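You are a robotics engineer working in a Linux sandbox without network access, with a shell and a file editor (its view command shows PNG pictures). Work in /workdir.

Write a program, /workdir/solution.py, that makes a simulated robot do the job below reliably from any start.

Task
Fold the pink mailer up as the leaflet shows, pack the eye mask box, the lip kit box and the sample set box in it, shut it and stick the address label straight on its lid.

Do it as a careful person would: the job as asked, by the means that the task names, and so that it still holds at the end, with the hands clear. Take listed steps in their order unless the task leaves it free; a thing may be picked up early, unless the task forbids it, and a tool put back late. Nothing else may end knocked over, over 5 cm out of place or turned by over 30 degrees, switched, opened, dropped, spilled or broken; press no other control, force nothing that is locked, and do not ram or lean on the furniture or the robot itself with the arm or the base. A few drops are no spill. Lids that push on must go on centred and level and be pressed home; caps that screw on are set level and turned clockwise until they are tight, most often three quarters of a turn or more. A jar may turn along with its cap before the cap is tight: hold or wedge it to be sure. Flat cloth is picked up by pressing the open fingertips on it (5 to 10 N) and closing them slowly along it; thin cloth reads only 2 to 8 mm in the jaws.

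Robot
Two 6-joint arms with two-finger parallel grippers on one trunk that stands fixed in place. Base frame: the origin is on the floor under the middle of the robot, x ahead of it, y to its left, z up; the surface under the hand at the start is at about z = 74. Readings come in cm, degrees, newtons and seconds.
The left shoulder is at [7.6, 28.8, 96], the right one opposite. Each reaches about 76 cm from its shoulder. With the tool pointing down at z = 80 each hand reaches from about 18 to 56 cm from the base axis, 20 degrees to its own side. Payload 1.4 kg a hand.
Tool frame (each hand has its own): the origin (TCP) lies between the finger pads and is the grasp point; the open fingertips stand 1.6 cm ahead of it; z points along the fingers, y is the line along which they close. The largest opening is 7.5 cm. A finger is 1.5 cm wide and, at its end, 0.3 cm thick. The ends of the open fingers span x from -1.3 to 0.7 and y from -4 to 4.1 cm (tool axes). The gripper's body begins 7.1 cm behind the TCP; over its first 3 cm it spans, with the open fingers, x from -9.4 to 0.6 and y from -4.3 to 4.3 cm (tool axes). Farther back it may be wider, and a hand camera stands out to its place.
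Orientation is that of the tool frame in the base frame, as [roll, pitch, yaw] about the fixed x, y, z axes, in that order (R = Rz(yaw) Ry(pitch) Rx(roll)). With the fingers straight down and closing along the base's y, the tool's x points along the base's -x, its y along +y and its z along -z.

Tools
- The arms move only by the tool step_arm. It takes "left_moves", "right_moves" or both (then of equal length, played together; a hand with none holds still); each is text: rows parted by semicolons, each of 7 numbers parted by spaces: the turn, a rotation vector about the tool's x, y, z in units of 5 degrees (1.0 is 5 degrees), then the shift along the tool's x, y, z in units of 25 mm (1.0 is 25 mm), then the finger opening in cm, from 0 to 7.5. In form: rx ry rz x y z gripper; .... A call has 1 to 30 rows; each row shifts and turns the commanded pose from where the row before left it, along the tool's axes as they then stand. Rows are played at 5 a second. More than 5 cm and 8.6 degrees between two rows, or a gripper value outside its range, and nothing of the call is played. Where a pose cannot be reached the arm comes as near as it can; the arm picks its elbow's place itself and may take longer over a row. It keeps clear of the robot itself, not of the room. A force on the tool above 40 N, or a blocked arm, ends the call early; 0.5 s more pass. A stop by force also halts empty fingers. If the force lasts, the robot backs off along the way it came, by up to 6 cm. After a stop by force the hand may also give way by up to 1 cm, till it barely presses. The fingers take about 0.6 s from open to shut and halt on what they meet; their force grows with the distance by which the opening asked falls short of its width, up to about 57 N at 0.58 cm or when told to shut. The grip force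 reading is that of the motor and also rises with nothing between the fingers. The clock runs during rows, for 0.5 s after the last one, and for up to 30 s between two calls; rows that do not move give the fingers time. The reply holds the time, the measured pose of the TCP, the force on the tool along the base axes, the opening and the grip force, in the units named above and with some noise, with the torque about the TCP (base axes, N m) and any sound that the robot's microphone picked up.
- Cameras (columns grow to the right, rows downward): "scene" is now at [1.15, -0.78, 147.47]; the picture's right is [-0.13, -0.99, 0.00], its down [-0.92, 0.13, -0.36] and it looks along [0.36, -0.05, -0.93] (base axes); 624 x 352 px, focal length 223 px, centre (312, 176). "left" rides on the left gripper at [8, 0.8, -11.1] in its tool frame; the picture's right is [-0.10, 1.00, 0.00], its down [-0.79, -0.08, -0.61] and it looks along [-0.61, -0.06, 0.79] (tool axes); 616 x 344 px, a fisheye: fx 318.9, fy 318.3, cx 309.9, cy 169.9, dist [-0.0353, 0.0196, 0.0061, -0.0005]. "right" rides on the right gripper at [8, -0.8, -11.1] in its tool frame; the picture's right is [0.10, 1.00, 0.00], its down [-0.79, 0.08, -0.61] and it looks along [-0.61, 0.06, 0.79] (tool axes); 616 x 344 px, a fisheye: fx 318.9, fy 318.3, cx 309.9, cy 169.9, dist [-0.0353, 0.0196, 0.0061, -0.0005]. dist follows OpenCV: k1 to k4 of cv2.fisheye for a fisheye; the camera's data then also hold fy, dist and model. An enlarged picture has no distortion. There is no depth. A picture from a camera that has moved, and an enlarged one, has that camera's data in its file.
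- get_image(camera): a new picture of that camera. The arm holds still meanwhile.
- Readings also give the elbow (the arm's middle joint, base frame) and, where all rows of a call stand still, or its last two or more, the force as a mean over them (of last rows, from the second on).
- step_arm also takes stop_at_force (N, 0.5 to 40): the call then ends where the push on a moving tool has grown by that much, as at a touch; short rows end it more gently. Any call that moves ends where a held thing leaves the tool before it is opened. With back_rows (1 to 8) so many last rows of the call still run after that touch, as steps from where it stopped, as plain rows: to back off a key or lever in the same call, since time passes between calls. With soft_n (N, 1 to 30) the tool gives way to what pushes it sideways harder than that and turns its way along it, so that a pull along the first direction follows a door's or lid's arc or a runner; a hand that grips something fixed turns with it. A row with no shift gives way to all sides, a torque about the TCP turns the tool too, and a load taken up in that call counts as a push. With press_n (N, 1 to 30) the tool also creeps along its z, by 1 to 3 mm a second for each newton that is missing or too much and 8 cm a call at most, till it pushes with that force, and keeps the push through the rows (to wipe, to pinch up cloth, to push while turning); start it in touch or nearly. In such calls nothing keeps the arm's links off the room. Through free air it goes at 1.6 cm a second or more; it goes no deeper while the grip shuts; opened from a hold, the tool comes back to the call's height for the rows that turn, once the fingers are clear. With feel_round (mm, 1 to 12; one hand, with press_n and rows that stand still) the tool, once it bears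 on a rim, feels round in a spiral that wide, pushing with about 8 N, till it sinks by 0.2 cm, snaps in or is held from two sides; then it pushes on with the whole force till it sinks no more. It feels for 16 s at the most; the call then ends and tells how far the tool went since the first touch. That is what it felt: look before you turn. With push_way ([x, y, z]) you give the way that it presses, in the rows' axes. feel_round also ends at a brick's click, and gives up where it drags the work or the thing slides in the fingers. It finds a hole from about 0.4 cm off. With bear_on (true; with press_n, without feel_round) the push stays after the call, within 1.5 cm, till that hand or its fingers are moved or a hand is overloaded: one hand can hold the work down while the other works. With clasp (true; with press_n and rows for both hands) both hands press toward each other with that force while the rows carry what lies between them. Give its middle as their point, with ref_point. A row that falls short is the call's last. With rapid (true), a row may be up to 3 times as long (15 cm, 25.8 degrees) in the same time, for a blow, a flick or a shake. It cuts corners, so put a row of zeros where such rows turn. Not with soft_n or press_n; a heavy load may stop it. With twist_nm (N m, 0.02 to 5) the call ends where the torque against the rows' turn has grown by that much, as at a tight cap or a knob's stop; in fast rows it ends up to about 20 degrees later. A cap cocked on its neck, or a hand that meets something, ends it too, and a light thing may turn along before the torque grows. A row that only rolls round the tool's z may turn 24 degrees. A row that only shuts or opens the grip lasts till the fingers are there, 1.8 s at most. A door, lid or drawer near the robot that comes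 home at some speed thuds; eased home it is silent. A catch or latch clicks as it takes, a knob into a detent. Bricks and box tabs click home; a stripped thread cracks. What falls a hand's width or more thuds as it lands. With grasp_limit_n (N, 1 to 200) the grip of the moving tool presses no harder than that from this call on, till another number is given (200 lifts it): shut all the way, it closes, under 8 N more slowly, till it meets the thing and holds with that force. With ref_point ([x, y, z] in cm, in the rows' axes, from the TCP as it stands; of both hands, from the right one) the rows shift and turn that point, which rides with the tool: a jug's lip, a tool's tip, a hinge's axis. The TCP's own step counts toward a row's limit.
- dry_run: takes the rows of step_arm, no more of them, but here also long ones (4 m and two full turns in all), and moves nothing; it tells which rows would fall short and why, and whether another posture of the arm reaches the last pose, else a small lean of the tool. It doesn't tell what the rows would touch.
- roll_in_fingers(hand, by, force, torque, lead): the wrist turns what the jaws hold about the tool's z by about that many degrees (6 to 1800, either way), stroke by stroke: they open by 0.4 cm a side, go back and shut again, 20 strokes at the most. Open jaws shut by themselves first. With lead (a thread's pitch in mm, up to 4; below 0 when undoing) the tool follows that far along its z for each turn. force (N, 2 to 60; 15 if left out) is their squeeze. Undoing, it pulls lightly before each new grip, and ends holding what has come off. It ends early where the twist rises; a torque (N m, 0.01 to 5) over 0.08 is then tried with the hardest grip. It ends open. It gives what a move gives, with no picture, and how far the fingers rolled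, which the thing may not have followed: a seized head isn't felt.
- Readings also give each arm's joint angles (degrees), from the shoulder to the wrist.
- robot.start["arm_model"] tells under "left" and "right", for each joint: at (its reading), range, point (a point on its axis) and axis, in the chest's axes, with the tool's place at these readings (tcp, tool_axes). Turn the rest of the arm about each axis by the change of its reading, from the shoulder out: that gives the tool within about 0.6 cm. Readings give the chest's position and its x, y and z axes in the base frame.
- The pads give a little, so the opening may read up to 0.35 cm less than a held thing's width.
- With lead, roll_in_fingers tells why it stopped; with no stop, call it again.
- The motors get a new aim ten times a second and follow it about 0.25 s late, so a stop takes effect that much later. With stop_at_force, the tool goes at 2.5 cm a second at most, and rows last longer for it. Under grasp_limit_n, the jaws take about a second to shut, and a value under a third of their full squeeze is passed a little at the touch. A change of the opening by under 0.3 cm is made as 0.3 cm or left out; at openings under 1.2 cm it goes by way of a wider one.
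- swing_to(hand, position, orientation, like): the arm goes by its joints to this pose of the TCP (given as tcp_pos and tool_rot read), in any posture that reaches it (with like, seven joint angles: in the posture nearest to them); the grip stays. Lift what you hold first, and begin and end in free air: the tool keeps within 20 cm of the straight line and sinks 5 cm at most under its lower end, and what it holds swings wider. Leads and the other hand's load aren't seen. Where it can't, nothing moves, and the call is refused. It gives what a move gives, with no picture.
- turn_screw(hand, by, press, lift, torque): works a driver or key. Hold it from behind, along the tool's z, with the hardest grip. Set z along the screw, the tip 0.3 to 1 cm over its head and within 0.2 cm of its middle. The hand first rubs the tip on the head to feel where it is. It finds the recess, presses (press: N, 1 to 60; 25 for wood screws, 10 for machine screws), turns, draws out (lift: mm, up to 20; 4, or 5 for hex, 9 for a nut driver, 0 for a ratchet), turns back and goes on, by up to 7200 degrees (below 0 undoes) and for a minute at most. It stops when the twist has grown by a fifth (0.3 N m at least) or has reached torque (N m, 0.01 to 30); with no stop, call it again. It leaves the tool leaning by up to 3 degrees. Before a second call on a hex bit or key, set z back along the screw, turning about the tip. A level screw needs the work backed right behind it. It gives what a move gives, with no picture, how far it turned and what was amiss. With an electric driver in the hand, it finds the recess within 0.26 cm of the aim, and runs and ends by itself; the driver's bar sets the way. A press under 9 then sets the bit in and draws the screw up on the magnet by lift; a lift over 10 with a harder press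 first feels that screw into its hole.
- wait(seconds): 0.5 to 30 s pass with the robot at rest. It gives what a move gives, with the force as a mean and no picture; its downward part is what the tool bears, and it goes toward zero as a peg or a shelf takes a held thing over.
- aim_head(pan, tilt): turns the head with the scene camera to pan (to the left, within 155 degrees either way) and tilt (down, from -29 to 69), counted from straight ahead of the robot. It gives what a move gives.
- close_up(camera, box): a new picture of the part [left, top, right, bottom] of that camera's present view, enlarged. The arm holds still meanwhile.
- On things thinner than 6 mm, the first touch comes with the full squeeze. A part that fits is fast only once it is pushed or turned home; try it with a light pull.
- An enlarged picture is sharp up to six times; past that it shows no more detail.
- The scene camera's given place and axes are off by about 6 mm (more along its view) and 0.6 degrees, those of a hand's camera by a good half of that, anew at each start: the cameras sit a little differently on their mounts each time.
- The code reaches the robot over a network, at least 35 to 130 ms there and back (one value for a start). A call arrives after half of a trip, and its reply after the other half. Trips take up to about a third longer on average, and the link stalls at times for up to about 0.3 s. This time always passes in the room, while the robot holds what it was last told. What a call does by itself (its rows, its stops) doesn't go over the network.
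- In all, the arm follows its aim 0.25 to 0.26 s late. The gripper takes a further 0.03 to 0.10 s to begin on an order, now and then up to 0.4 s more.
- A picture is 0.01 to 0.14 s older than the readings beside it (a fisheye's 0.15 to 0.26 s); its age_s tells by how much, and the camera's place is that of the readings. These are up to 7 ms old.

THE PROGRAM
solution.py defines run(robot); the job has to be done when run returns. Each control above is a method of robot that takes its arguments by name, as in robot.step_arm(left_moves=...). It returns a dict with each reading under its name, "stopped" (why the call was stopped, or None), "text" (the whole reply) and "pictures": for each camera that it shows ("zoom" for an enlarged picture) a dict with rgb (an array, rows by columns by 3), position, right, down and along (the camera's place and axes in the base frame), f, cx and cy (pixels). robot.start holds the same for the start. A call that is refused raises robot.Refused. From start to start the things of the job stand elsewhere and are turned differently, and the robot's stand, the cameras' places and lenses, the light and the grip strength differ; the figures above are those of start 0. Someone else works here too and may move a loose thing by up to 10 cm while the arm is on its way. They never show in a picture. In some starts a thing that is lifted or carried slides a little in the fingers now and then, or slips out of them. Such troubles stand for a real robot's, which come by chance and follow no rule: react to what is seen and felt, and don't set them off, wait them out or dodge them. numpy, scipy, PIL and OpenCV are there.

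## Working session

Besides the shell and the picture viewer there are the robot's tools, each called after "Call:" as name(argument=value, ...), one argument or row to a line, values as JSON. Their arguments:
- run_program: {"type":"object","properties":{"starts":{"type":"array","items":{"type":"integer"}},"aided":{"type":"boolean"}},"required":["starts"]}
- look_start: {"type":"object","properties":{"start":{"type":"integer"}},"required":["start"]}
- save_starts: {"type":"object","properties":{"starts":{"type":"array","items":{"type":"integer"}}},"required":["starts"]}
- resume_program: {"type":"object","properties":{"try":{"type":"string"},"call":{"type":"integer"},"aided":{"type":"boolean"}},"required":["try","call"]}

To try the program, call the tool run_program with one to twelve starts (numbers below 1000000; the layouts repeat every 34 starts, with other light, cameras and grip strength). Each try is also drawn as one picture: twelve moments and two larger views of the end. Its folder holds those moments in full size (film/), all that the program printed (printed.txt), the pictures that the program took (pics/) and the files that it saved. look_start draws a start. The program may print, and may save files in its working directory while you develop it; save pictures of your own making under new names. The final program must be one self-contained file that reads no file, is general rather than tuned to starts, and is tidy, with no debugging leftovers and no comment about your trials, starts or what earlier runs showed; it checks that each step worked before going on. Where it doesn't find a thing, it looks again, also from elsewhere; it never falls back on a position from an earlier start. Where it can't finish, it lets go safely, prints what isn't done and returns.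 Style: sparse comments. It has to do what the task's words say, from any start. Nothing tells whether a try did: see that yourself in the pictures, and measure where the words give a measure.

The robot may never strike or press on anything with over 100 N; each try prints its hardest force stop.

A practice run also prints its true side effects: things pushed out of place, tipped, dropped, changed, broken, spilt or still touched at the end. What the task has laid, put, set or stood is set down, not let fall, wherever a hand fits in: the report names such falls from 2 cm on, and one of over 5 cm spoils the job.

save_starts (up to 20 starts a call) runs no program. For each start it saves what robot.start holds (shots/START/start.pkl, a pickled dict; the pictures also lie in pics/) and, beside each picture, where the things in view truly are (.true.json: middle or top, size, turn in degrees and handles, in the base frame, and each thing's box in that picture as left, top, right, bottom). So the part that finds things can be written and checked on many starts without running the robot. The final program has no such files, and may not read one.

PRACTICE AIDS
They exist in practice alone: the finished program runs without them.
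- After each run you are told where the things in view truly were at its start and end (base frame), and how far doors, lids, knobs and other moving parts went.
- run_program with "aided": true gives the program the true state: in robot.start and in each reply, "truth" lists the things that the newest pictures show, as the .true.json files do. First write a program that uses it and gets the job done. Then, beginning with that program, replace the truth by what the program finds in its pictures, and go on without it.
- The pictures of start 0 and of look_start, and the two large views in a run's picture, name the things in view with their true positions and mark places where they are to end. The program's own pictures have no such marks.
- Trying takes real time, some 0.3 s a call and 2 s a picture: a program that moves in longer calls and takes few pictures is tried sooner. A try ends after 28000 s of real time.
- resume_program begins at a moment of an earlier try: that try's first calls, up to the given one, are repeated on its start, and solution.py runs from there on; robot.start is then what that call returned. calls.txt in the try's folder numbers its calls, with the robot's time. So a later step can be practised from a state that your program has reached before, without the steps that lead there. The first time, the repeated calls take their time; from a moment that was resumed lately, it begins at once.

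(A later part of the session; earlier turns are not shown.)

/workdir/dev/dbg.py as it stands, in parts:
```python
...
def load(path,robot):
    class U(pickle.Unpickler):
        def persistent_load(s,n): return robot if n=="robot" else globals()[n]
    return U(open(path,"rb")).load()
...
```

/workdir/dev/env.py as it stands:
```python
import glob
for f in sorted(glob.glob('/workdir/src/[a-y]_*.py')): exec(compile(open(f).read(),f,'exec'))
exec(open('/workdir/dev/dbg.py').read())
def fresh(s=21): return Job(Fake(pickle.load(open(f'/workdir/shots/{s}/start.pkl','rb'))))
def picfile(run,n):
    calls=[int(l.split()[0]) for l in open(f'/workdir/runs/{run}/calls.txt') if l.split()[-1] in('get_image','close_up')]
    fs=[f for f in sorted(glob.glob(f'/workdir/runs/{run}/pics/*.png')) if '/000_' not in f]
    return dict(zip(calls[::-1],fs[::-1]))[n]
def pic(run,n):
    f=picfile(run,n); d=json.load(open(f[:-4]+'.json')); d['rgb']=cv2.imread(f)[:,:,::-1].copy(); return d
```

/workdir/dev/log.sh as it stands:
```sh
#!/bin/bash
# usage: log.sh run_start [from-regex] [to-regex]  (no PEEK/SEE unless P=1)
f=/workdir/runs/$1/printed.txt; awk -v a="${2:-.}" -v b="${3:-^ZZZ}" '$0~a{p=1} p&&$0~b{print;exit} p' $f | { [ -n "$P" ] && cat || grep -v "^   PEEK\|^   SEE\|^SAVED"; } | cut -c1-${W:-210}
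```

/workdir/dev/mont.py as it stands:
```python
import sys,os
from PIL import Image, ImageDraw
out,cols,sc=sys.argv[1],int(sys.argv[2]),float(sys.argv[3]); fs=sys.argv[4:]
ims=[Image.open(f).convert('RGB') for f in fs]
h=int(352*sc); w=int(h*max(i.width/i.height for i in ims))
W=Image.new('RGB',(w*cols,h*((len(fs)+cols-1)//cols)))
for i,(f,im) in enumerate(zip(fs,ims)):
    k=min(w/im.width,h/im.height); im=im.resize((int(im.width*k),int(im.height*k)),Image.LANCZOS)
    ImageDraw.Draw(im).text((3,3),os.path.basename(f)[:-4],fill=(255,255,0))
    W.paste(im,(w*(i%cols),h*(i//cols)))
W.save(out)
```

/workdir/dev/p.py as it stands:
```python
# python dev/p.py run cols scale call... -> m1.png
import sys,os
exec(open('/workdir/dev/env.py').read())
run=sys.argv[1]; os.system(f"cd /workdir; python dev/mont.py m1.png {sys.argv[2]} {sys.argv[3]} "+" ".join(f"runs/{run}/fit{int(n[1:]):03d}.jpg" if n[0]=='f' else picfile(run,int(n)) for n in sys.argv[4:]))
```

View /workdir/m1.png

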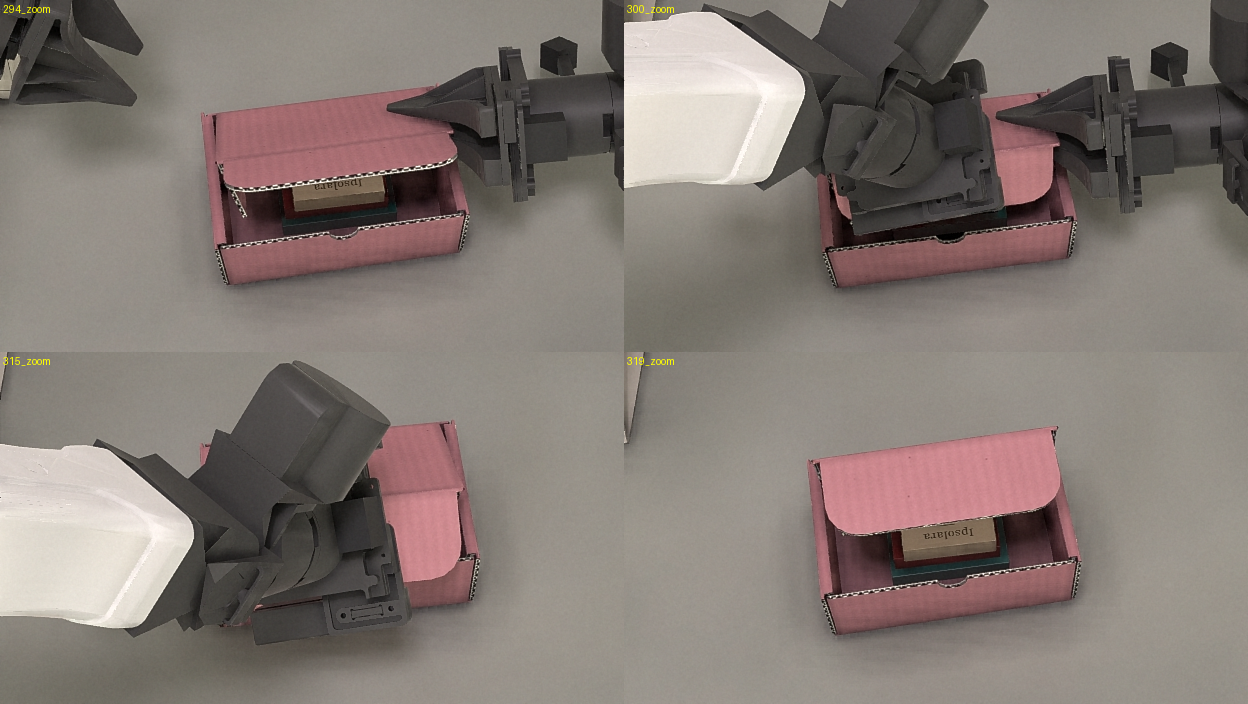

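```bash
cd /workdir && sed -n '255,280p' runs/086_start7/calls.txt | cut -c1-200; dev/log.sh 086_start7 >/dev/null; P=1 dev/log.sh 086_start7 | sed -n '/STEP fold_wings/,/STEP stick_label/p' | cut -c1-230 | grep -v LOOK; cat dev/dbg.py
```

```text
255 486.1 s close_up
256 488.9 s step_arm
257 491.0 s step_arm
258 492.8 s step_arm
259 494.1 s step_arm
260 494.1 s get_image
261 494.2 s close_up
262 495.1 s step_arm
263 495.2 s get_image
264 496.3 s step_arm
265 496.3 s get_image
266 497.3 s step_arm
267 497.4 s get_image
268 498.5 s step_arm
269 499.8 s step_arm
270 500.8 s step_arm
271 507.0 s step_arm
272 508.4 s step_arm
273 508.4 s get_image
274 510.8 s step_arm
275 510.9 s close_up
276 512.0 s step_arm
277 512.8 s swing_to
278 517.0 s step_arm
279 517.1 s close_up
280 517.3 s close_up
STEP fold_wings
   plan wings [39.  4.] -91 2.3
   wing -1 0.0
   PEEK 240 pinched M=([39.8,3.5,74.1],-90.0,0) back~=89 earBL=89.5 earBR=89.5 innerR=99.1 outerR=89.6 topL=85.2 topR=80.2 wingL=14.9 wingR=-4.0
   wing -1 0.63
   PEEK 246 pinched M=([39.7,3.8,74.2],-89.0,0) back~=91 earBL=89.5 earBR=89.5 innerL=94.1 outerL=89.6 topL=85.3 topR=80.2 wingL=172 wingR=-3.8
   wing 1 0.73
   PEEK 251 pinched M=([39.3,3.1,74.2],-88.0,0) back=90.6 earBR=89.5 innerR=99 outerR=89.6 topL=85.3 topR=80.3 wingL=172 wingR=172.0
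SAVED fold_wings call 253 t 481.9
STEP tuck_in
   PEEK 260 astride M=([43.7,4.1,74.1],-82.0,0) back~=91 earBR=89.5 earFR=89.5 front~=91 innerR=99 lid=52.2 outerR=89.6 topL=85.3 topR=80.3 tuck=115.2 wingL=103 wingR=172.0
   PEEK 263 56 M=([43.8,4.0,74.1],-82.0,0) back~=90 earBR=89.5 earFR=89.5 front~=90 innerR=99 lid=53.4 outerR=89.6 topL=85.3 topR=80.3 tuck=115.2 wingL=103 wingR=172.0
   PEEK 265 61 M=([43.9,4.0,74.1],-82.0,0) back~=92 earBR=89.5 earFR=89.5 front~=90 innerR=99 lid=57.9 outerR=89.6 topL=85.3 topR=80.3 tuck=115.2 wingL=103 wingR=172.0
   PEEK 267 66 M=([44.1,3.9,74.1],-83.0,0) back~=91 earBR=89.5 earFR=89.5 front~=90 innerR=99 lid=63.2 outerR=89.6 topL=85.3 topR=80.3 tuck=115.2 wingL=103 wingR=172.0
   NOTE 269 stopped in row 4 (left hand): the held thing left the tool; the commanded pose is now the measured one
   PEEK 273 open M=([44.7,3.5,74.1],-84.0,0) back~=91 earBL=89.5 earFL=89.5 front=89.4 innerL=94 lid=59.5 outerL=89.6 topL=85.3 tuck=66.8 wingL=102.9 wingR=103.2
   SEE 275 pressed M=([45.8,2.8,74.2],-83.0,1) back~=89 earBL=89.5 earFL=89.5 front=89.4 innerL=94 lid=59.6 outerL=89.6 topL=85.3 tuck=62.7 wingL=102.9 wingR=103.2
SAVED tuck_in call 279 t None
STEP stick_label


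import pickle, json, time, traceback
np.set_printoptions(suppress=True,linewidth=200,precision=2)
TRUE={"front wall":"front","back wall":"back","lid":"lid","tuck flap":"tuck"}
for s_,k_ in (("left","L"),("right","R")):
    for a_,b_ in (("outer wall","outer"),("wall top","top"),("inner wall","inner"),("front ear","earF"),("back ear","earB"),("lid wing","wing")): TRUE[s_+" "+a_]=b_+k_
def things(r):
    t=r.get("truth") or []
    return t.get("things",[]) if isinstance(t,dict) else t
def truth(r):
    out={}
    for t in things(r):
        if "now" in t and t["name"][12:] in TRUE: out[TRUE[t["name"][12:]]]=t["now"]
        if t["name"]=="pink mailer": out["M"]=(t["centre"],t["yaw"],t["tilt"])
    if "M" in out:
        c,yaw=V(*out["M"][0]),out["M"][1]
        for t in things(r):
            n=TRUE.get(t["name"][12:],""); w={"B":"back","F":"front"}.get(n[3:4])
            if n[:3]=="ear" and w not in out and out.get(n,0)>80 and "centre" in t:
                p=(V(*t["centre"])-c)@rz(yaw); out[w+"~"]=round(bearing((abs(p[1])-5.9,p[2]))-40.6)
    return out
def draw(view,m,color=(0,255,0),im=None):
    if im is None: im=np.ascontiguousarray(view.pic["rgb"][:,:,::-1]).copy()
    for i,n in enumerate(NAMES):
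        poly=np.array(PANELS[n][3]); pts=np.concatenate([np.linspace(a,b,8) for a,b in zip(poly,np.roll(poly,-1,0))])
        P=np.c_[pts,np.full(len(pts),0.15)]@m.Rs[i].T+m.ts[i]
        if ((P-view.eye)@view.axes[2]).min()<0.5: continue
        cv2.polylines(im,[np.round(view.px(P)*8).astype(np.int32)],True,color,1,cv2.LINE_AA,3)
    return im
class Fake:
    def __init__(s,start): s.start=start
def dump(obj,path,robot):
    class P(pickle.Pickler):
        def persistent_id(s,o):
            if o is robot: return "robot"
            if isinstance(o,type) and globals().get(o.__name__) is o: return o.__name__
    P(open(path,"wb")).dump(obj)
def load(path,robot):
    class U(pickle.Unpickler):
        def persistent_load(s,n): return robot if n=="robot" else globals()[n]
    return U(open(path,"rb")).load()
def save(job,name):
    r=job.rig; reply=r.reply; r.reply=dict(reply); dump((job,NCALL[0]),name+".pkl",r.robot); r.reply=reply
    print("SAVED",name,"call",NCALL[0],"t",r.reply.get("time_s"))
def restore(robot,path):
    job,NCALL[0]=load(path,robot); return job
NCALL=[0]; LAST={}
_call=Rig.call
STD=("time_s","left_","right_","left joints","right joints","chest","head pan")
def _logged(self,name,**a):
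    NCALL[0]+=1; r=_call(self,name,**a)
    if name in("get_image","close_up"):
        if (a.get("camera")=="scene") or not LAST: LAST.clear()
        LAST.update(truth(r))
    else:
        LAST.clear()
        for l in r["text"].split("\n"):
            if l and not l.startswith(STD+("stops so far",)): print("   NOTE",NCALL[0],l[:260])
    return r
Rig.call=_logged
def tell(job,arm,tag="",finger=0):
    g=arm.goal; off=TIP+finger*g.grip/2*Y
    print(f"   {tag} [{NCALL[0]}] {arm.name} tip",job.m.local(arm.tip(finger)),"goal",job.m.local(g.p+g.R@off),"F",arm.force@job.m.R,"open",arm.opening)
def brief(t): return " ".join(f"{k}={x}" for k,x in sorted(t.items()) if k=="M" or abs(x)>2).replace(", ",",").replace(".0 "," ")
def see(job,tag="",uvz=(0,5,3),half=32):
    v=job.rig.scene_view(job.m(*uvz),half); print("   SEE",NCALL[0],tag,brief(truth(job.rig.reply))); return v
def peek(job,arm,tag=""):
    v=job.rig.hand_view(arm); print("   PEEK",NCALL[0],tag,brief(truth(job.rig.reply))); return v
def seen(job,views,fit,known,free):
    m=fit.mailer; t=dict(LAST); M=t.pop("M",None); free=free or {}
    err=f"err {m.t[:2]-M[0][:2]} {wrap(m.yaw-M[1]):.0f} z{M[0][2]-74.1:.1f} tilt{M[2]}" if M else ""
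    print(f"   LOOK {NCALL[0]} ({m.t[0]:.1f},{m.t[1]:.1f},{m.yaw:.0f}) moved {(m.t-known.t)[:2].round(1)} {wrap(m.yaw-known.yaw):.0f} share {fit.share:.2f}/{fit.count}",err,
          " ".join(f"{k}={m[k]:.0f}/{t[k]:.0f}" if k in t else f"{k}={m[k]:.0f}" for k in free),"|",brief({k:x for k,x in t.items() if k not in free and abs(x-m.angles.get(k,0))>4}))
    cv2.imwrite(f"fit{NCALL[0]:03d}.jpg",np.hstack([cv2.resize(draw(v,m),(624,352)) for v in views]))
def ltruth(job): return [(t["centre"],t["yaw"],t["tilt"]) for t in things(job.rig.reply) if t["name"]=="address label"]
def drive(robot,first=None,last=None,path=None):
    job=restore(robot,path) if path else Job(robot); names=[s.__name__ for s in STEPS]
    for step in STEPS[names.index(first) if first else 0:names.index(last)+1 if last else None]:
        print("STEP",step.__name__)
        try: step(job)
        except Exception as e:
            print("FAILED",step.__name__,repr(e),"call",NCALL[0],[f"{f.name}:{f.lineno}" for f in traceback.extract_tb(e.__traceback__)][-4:]); save(job,"failed")
            try: see(job,"failed")
            except Exception: pass
            return job
        save(job,step.__name__)
    return job
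def dlabel(v,l,c=(0,255,0),im=None):
    if im is None: im=np.ascontiguousarray(v.pic["rgb"][:,:,::-1]).copy()
    cv2.polylines(im,[np.round(v.px(np.array([l(a*3.5,b*4.75) for a,b in ((1,1),(1,-1),(-1,-1),(-1,1))]))*8).astype(np.int32)],True,c,1,cv2.LINE_AA,3); return im
def lseen(job,v,l,share,exp=None):
    print("   LABEL",NCALL[0],l.centre,round(bearing(l.R[:,0]),1),"share",round(share,2),*(["off",(l.centre-exp.centre)@exp.R,rotvec(exp.R.T@l.R)[2].round(1)] if exp else []),ltruth(job))
    if v: cv2.imwrite(f"fit{NCALL[0]:03d}.jpg",dlabel(v,l))
```

```bash
cd /workdir && cat src/e_hlabel.py; python dev/p.py 086_start7 2 1 f282 f284 286 f289 f294 304
```

```text
class Label(namedtuple("Label", "centre R")):
    """The address label; its own y runs from the end that overhangs the feeder to the other."""
    HALF = V(3.5, 4.75)
    HEIGHT = 7.5

    def __call__(self, x, y, z=0.0):
        return self.centre + self.R @ V(x, y, z)

    def raised(self, angle, y):
        """With its near end turned up about the line across it at y."""
        R = self.R @ rx(-angle)
        return Label(self(0, y) - R @ V(0, y, 0), R)

    @property
    def blocks(self):
        """The feeder and the label on it."""
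        return [Block(self(0, 3.55, -self.HEIGHT / 2), self.R, V(6, 5.9, self.HEIGHT / 2)),
                Block(self.centre, self.R, V(*self.HALF, 0.1))]


def find_label(view):
    """Coarse pose of the white label on its dark feeder, and how well (up to 1) it matches."""
    plan = Plan(view, TABLE + Label.HEIGHT, (2, 72), (12, 78), 0.4)
    light = table_colour(view)[2]
    bright = cv2.morphologyEx(plan.light, cv2.MORPH_CLOSE, np.ones((3, 3), np.uint8))
    seen = plan.seen & ~view.hidden(plan.points)
    white = np.clip((bright - cv2.medianBlur(np.uint8(40 * bright), 51) / 40) / 0.15, 0.5, 1) * (seen & (bright > light - 0.3))
    white, dark = np.float32(white), np.float32(seen & (plan.light < light - 0.5))
    grid = np.stack(np.meshgrid(*[np.arange(-11.2, 11.3, 0.4)] * 2), -1)
    best = (-np.inf,)
    for yaw in range(-180, 180, 5):
        own = grid @ rz(yaw)[:2, :2]
        beyond = (np.abs(own) - Label.HALF).max(-1)
        parts = ((white, beyond < -0.3), (dark, (beyond > 0.4) & (np.abs(own - (0, 3.55)).max(-1) < 5.6)),
                 (seen - dark, (np.abs(own[..., 0]) > 6.6) & (np.abs(own[..., 0]) < 8) & (np.abs(own[..., 1] - 3.5) < 5)))
        shares = [cv2.matchTemplate(image, (shape / shape.sum()).astype(np.float32), cv2.TM_CCORR) for image, shape in parts]
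        _, score, _, cell = cv2.minMaxLoc(shares[0] * shares[1] * np.minimum(0.6 + shares[2], 1))
        best = max(best, (score, *(plan.xy(cell) + 11.2), yaw))
    return Label(V(*best[1:3], TABLE + Label.HEIGHT), rz(best[3])), best[0]


def fit_label(view, start, rise=0.05, reaches=(1.5, 1.0, 0.6, 0.3)):
    """Fit the label, within its plane, to its white outline: the label and the share of the outline found."""
    t = np.linspace(-0.9, 0.9, 16)
    own = np.vstack([np.c_[t, 0 * t + k, 0 * t, 0 * t + k] for k in (-1, 1)]
                    + [np.c_[0 * t + k, t, 0 * t + k, 0 * t] for k in (-1, 1)])
    rim, outward = np.c_[own[:, :2] * Label.HALF, 0 * own[:, 0]], np.c_[own[:, 2:], 0 * own[:, 0]]
    white = np.log(view.rgb.min(-1))
    label, x, info = start, np.zeros(4), np.diag(V(2, 2, rise, 8) ** -2.0)
    for reach in reaches:
        steps = np.arange(-reach - 0.3, reach + 0.31, 0.05)
        points = label.centre + (rim[:, None] + steps[:, None] * outward[:, None]) @ label.R.T
        line = view.sample(white, view.px(points))
        inside, outside, slope = line[:, :-12], line[:, 12:], line[:, 4:-8] - line[:, 8:-4]
        edge = (inside > np.percentile(line[:, :4], 70) - 0.3) & (inside - outside > 0.12)
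        score = np.where(edge, slope, 0) * np.exp(-0.5 * (steps[6:-6] / reach) ** 2)
        found = (score.max(1) > 0.04) & view.sees(points[:, -1])
        if found.sum() < 8:
            return start, 0.0
        offset = steps[6:-6][score.argmax(1)][found]
        sight = rim + (label.centre - view.eye) @ label.R
        J = np.c_[outward[:, :2], -(outward * sight).sum(1) / sight[:, 2], np.radians(np.cross(rim, outward)[:, 2])][found]
        step = np.zeros(4)
        for _ in range(6):
            weight = 100 / (1 + ((offset - J @ step) / (0.4 * reach)) ** 2) ** 2
            step = np.linalg.solve(J.T @ (J * weight[:, None]) + info, J.T @ (weight * offset) - info @ x)
        x += step
        label = Label(start(*x[:3]), start.R @ rz(x[3]))
    return label, (np.abs(offset - J @ step) < 0.2).mean() * found.mean()
```

View /workdir/m1.png

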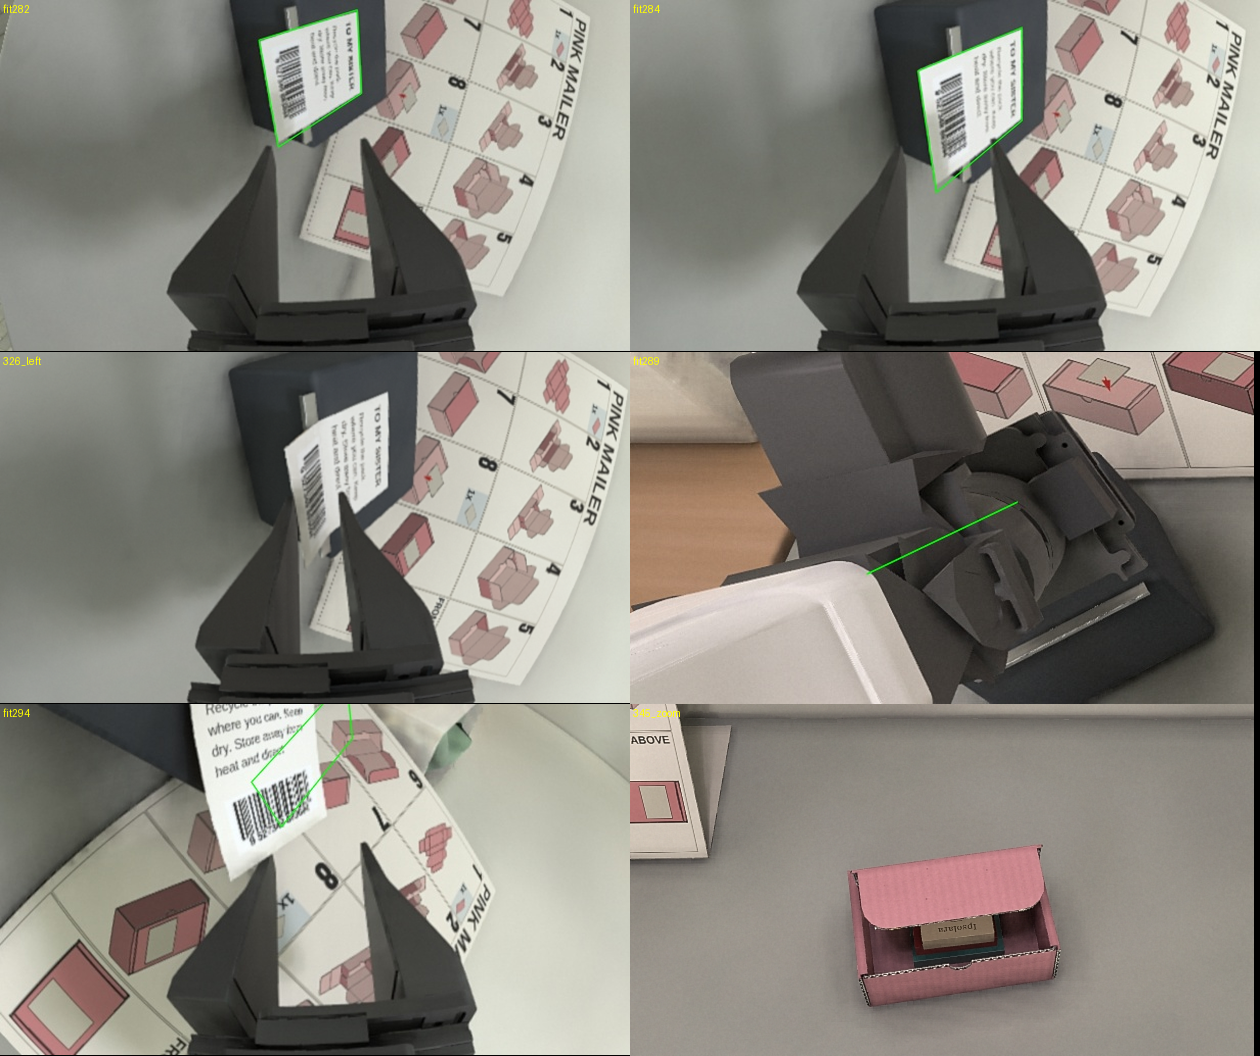

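```bash
cd /workdir && python - <<'E'
import cv2,numpy as np,glob
a=cv2.imread('runs/086_start7/pics/335_left.png')[150:344,0:240]
b=cv2.imread('runs/086_start7/pics/345_zoom.png')[0:194,0:240]
out=[cv2.resize(x,None,fx=2.6,fy=2.6,interpolation=cv2.INTER_CUBIC) for x in (a,b)]
cv2.imwrite('m1.png',np.hstack(out))
E
ls shots | tr '\n' ' '; ls shots/7 shots/7/pics; python -c "
import json;d=json.load(open('/workdir/shots/7/pics/000_scene.true.json'));print([ (t['name'],[k for k in t if k not in('name','box','centre','size','yaw','tilt')]) for t in (d['things'] if isinstance(d,dict) else d) if 'wall' not in t['name'] and 'ear' not in t['name']]); print(d.keys() if isinstance(d,dict) else '')"
```

```text
0 1 10 11 12 13 14 15 16 17 18 19 2 20 21 22 23 24 25 26 27 28 29 3 30 31 32 33 4 5 6 7 8 9 shots/7:
pics
start.pkl

shots/7/pics:
000_left.json
000_left.png
000_left.true.json
000_right.json
000_right.png
000_right.true.json
000_scene.json
000_scene.png
000_scene.true.json
[('pink mailer', ['foot_top_z']), ('eye mask box', ['foot_top_z']), ('pink mailer inside', ['top']), ('lip kit box', ['foot_top_z']), ('sample set box', ['foot_top_z']), ('address label', ['foot_top_z']), ('pink mailer left lid wing', ['handles', 'moves', 'axis', 'pivot', 'now', 'shut_open']), ('pink mailer lid', ['moves', 'axis', 'pivot', 'now', 'shut_open'])]
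dict_keys(['time_s', 'things'])
```

View /workdir/m1.png

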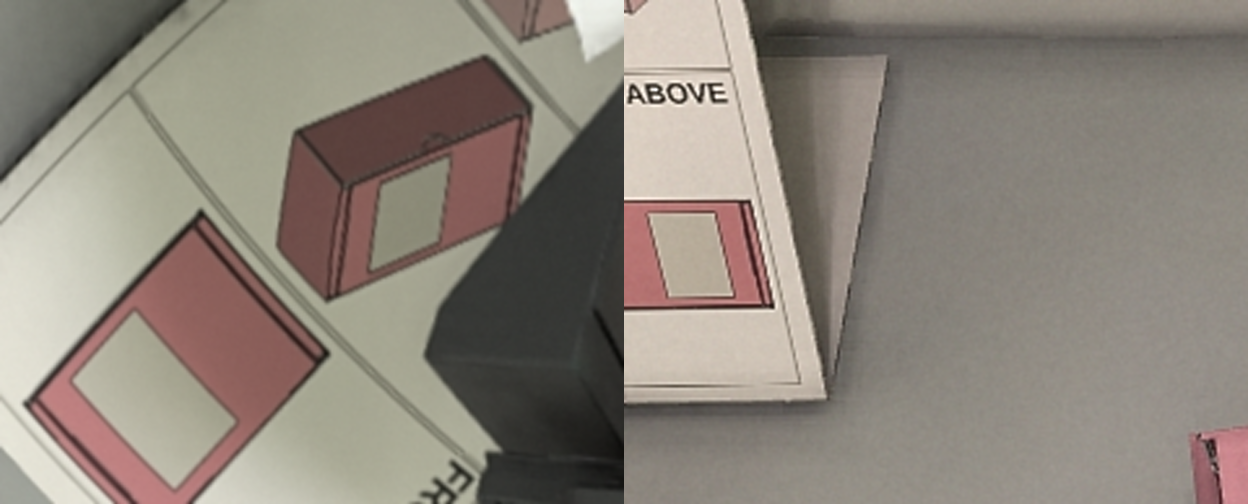

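```bash
cd /workdir && python dev/p.py 086_start4 2 1 94 103 106 108
```

```text
(no output)
```

View /workdir/m1.png

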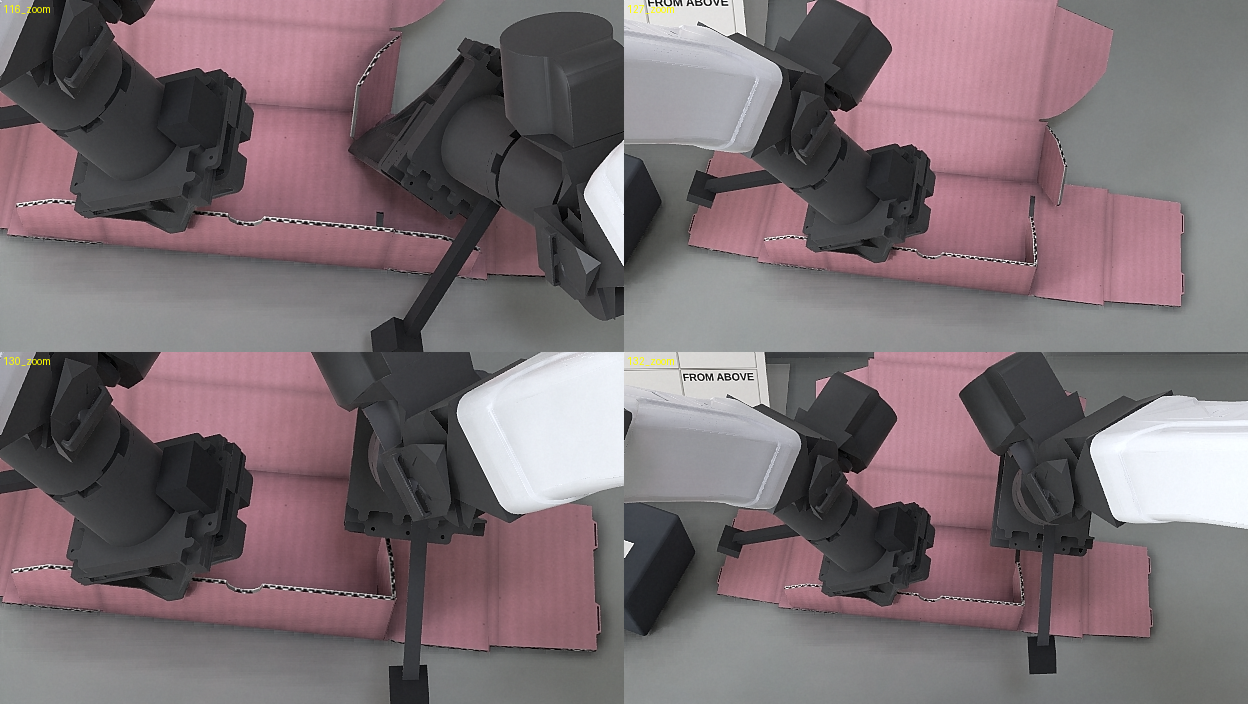

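```bash
cd /workdir && python dev/p.py 086_start7 2 1 f236 240 f242 246; sed -n '232,254p' runs/086_start7/calls.txt | tr '\n' ';'; grep -n "wing" runs/071*/solution.py | tail -5 | cut -c1-200; ls dev | tr '\n' ' '
```

```text
232 445.5 s close_up;233 447.6 s step_arm;234 448.7 s step_arm;235 450.8 s step_arm;236 450.8 s close_up;237 455.9 s step_arm;238 459.1 s step_arm;239 460.6 s step_arm;240 460.7 s get_image;241 462.5 s step_arm;242 462.5 s close_up;243 464.0 s step_arm;244 467.2 s step_arm;245 468.6 s step_arm;246 468.6 s get_image;247 470.6 s step_arm;248 473.0 s step_arm;249 476.2 s step_arm;250 477.5 s step_arm;251 477.6 s get_image;252 480.1 s wait;253 481.9 s step_arm;254 486.0 s step_arm;1179:    def tip(a,g,r=3.6): return at(m.bent(**{wing:a}).on(wing,k*(8.18+r),19.0,-0.3),R,g,k)
1183:    rig.go(arm,lid_pose(m,k,6.8,3.8,30,1.8,0.35)); rig.grip(arm,0,30); tell(job,arm,"wing"); peek(job,arm,"pinched")
1193:    hold_lid(job,1); fold_wing(job,-1); fold_wing(job,1); see(job,"both",(0,3,8),22)
1196:    job.m=m=m.bent(wingL=95,wingR=172); save(job,"wings")
1197:    if truth(rig.reply).get("wingL",0)<70: return
base.py body.py calfit.pkl clear.py dbg.py draw.py dry.py dryall.sh e.py e034.py e035.py e1.py env.py fit.py geo.py last.sh lay.py layouts.py lib.py log.sh mk.sh model.py mont.py p.py src_old sub.py sv.py t.py t2.py t3.py 
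```

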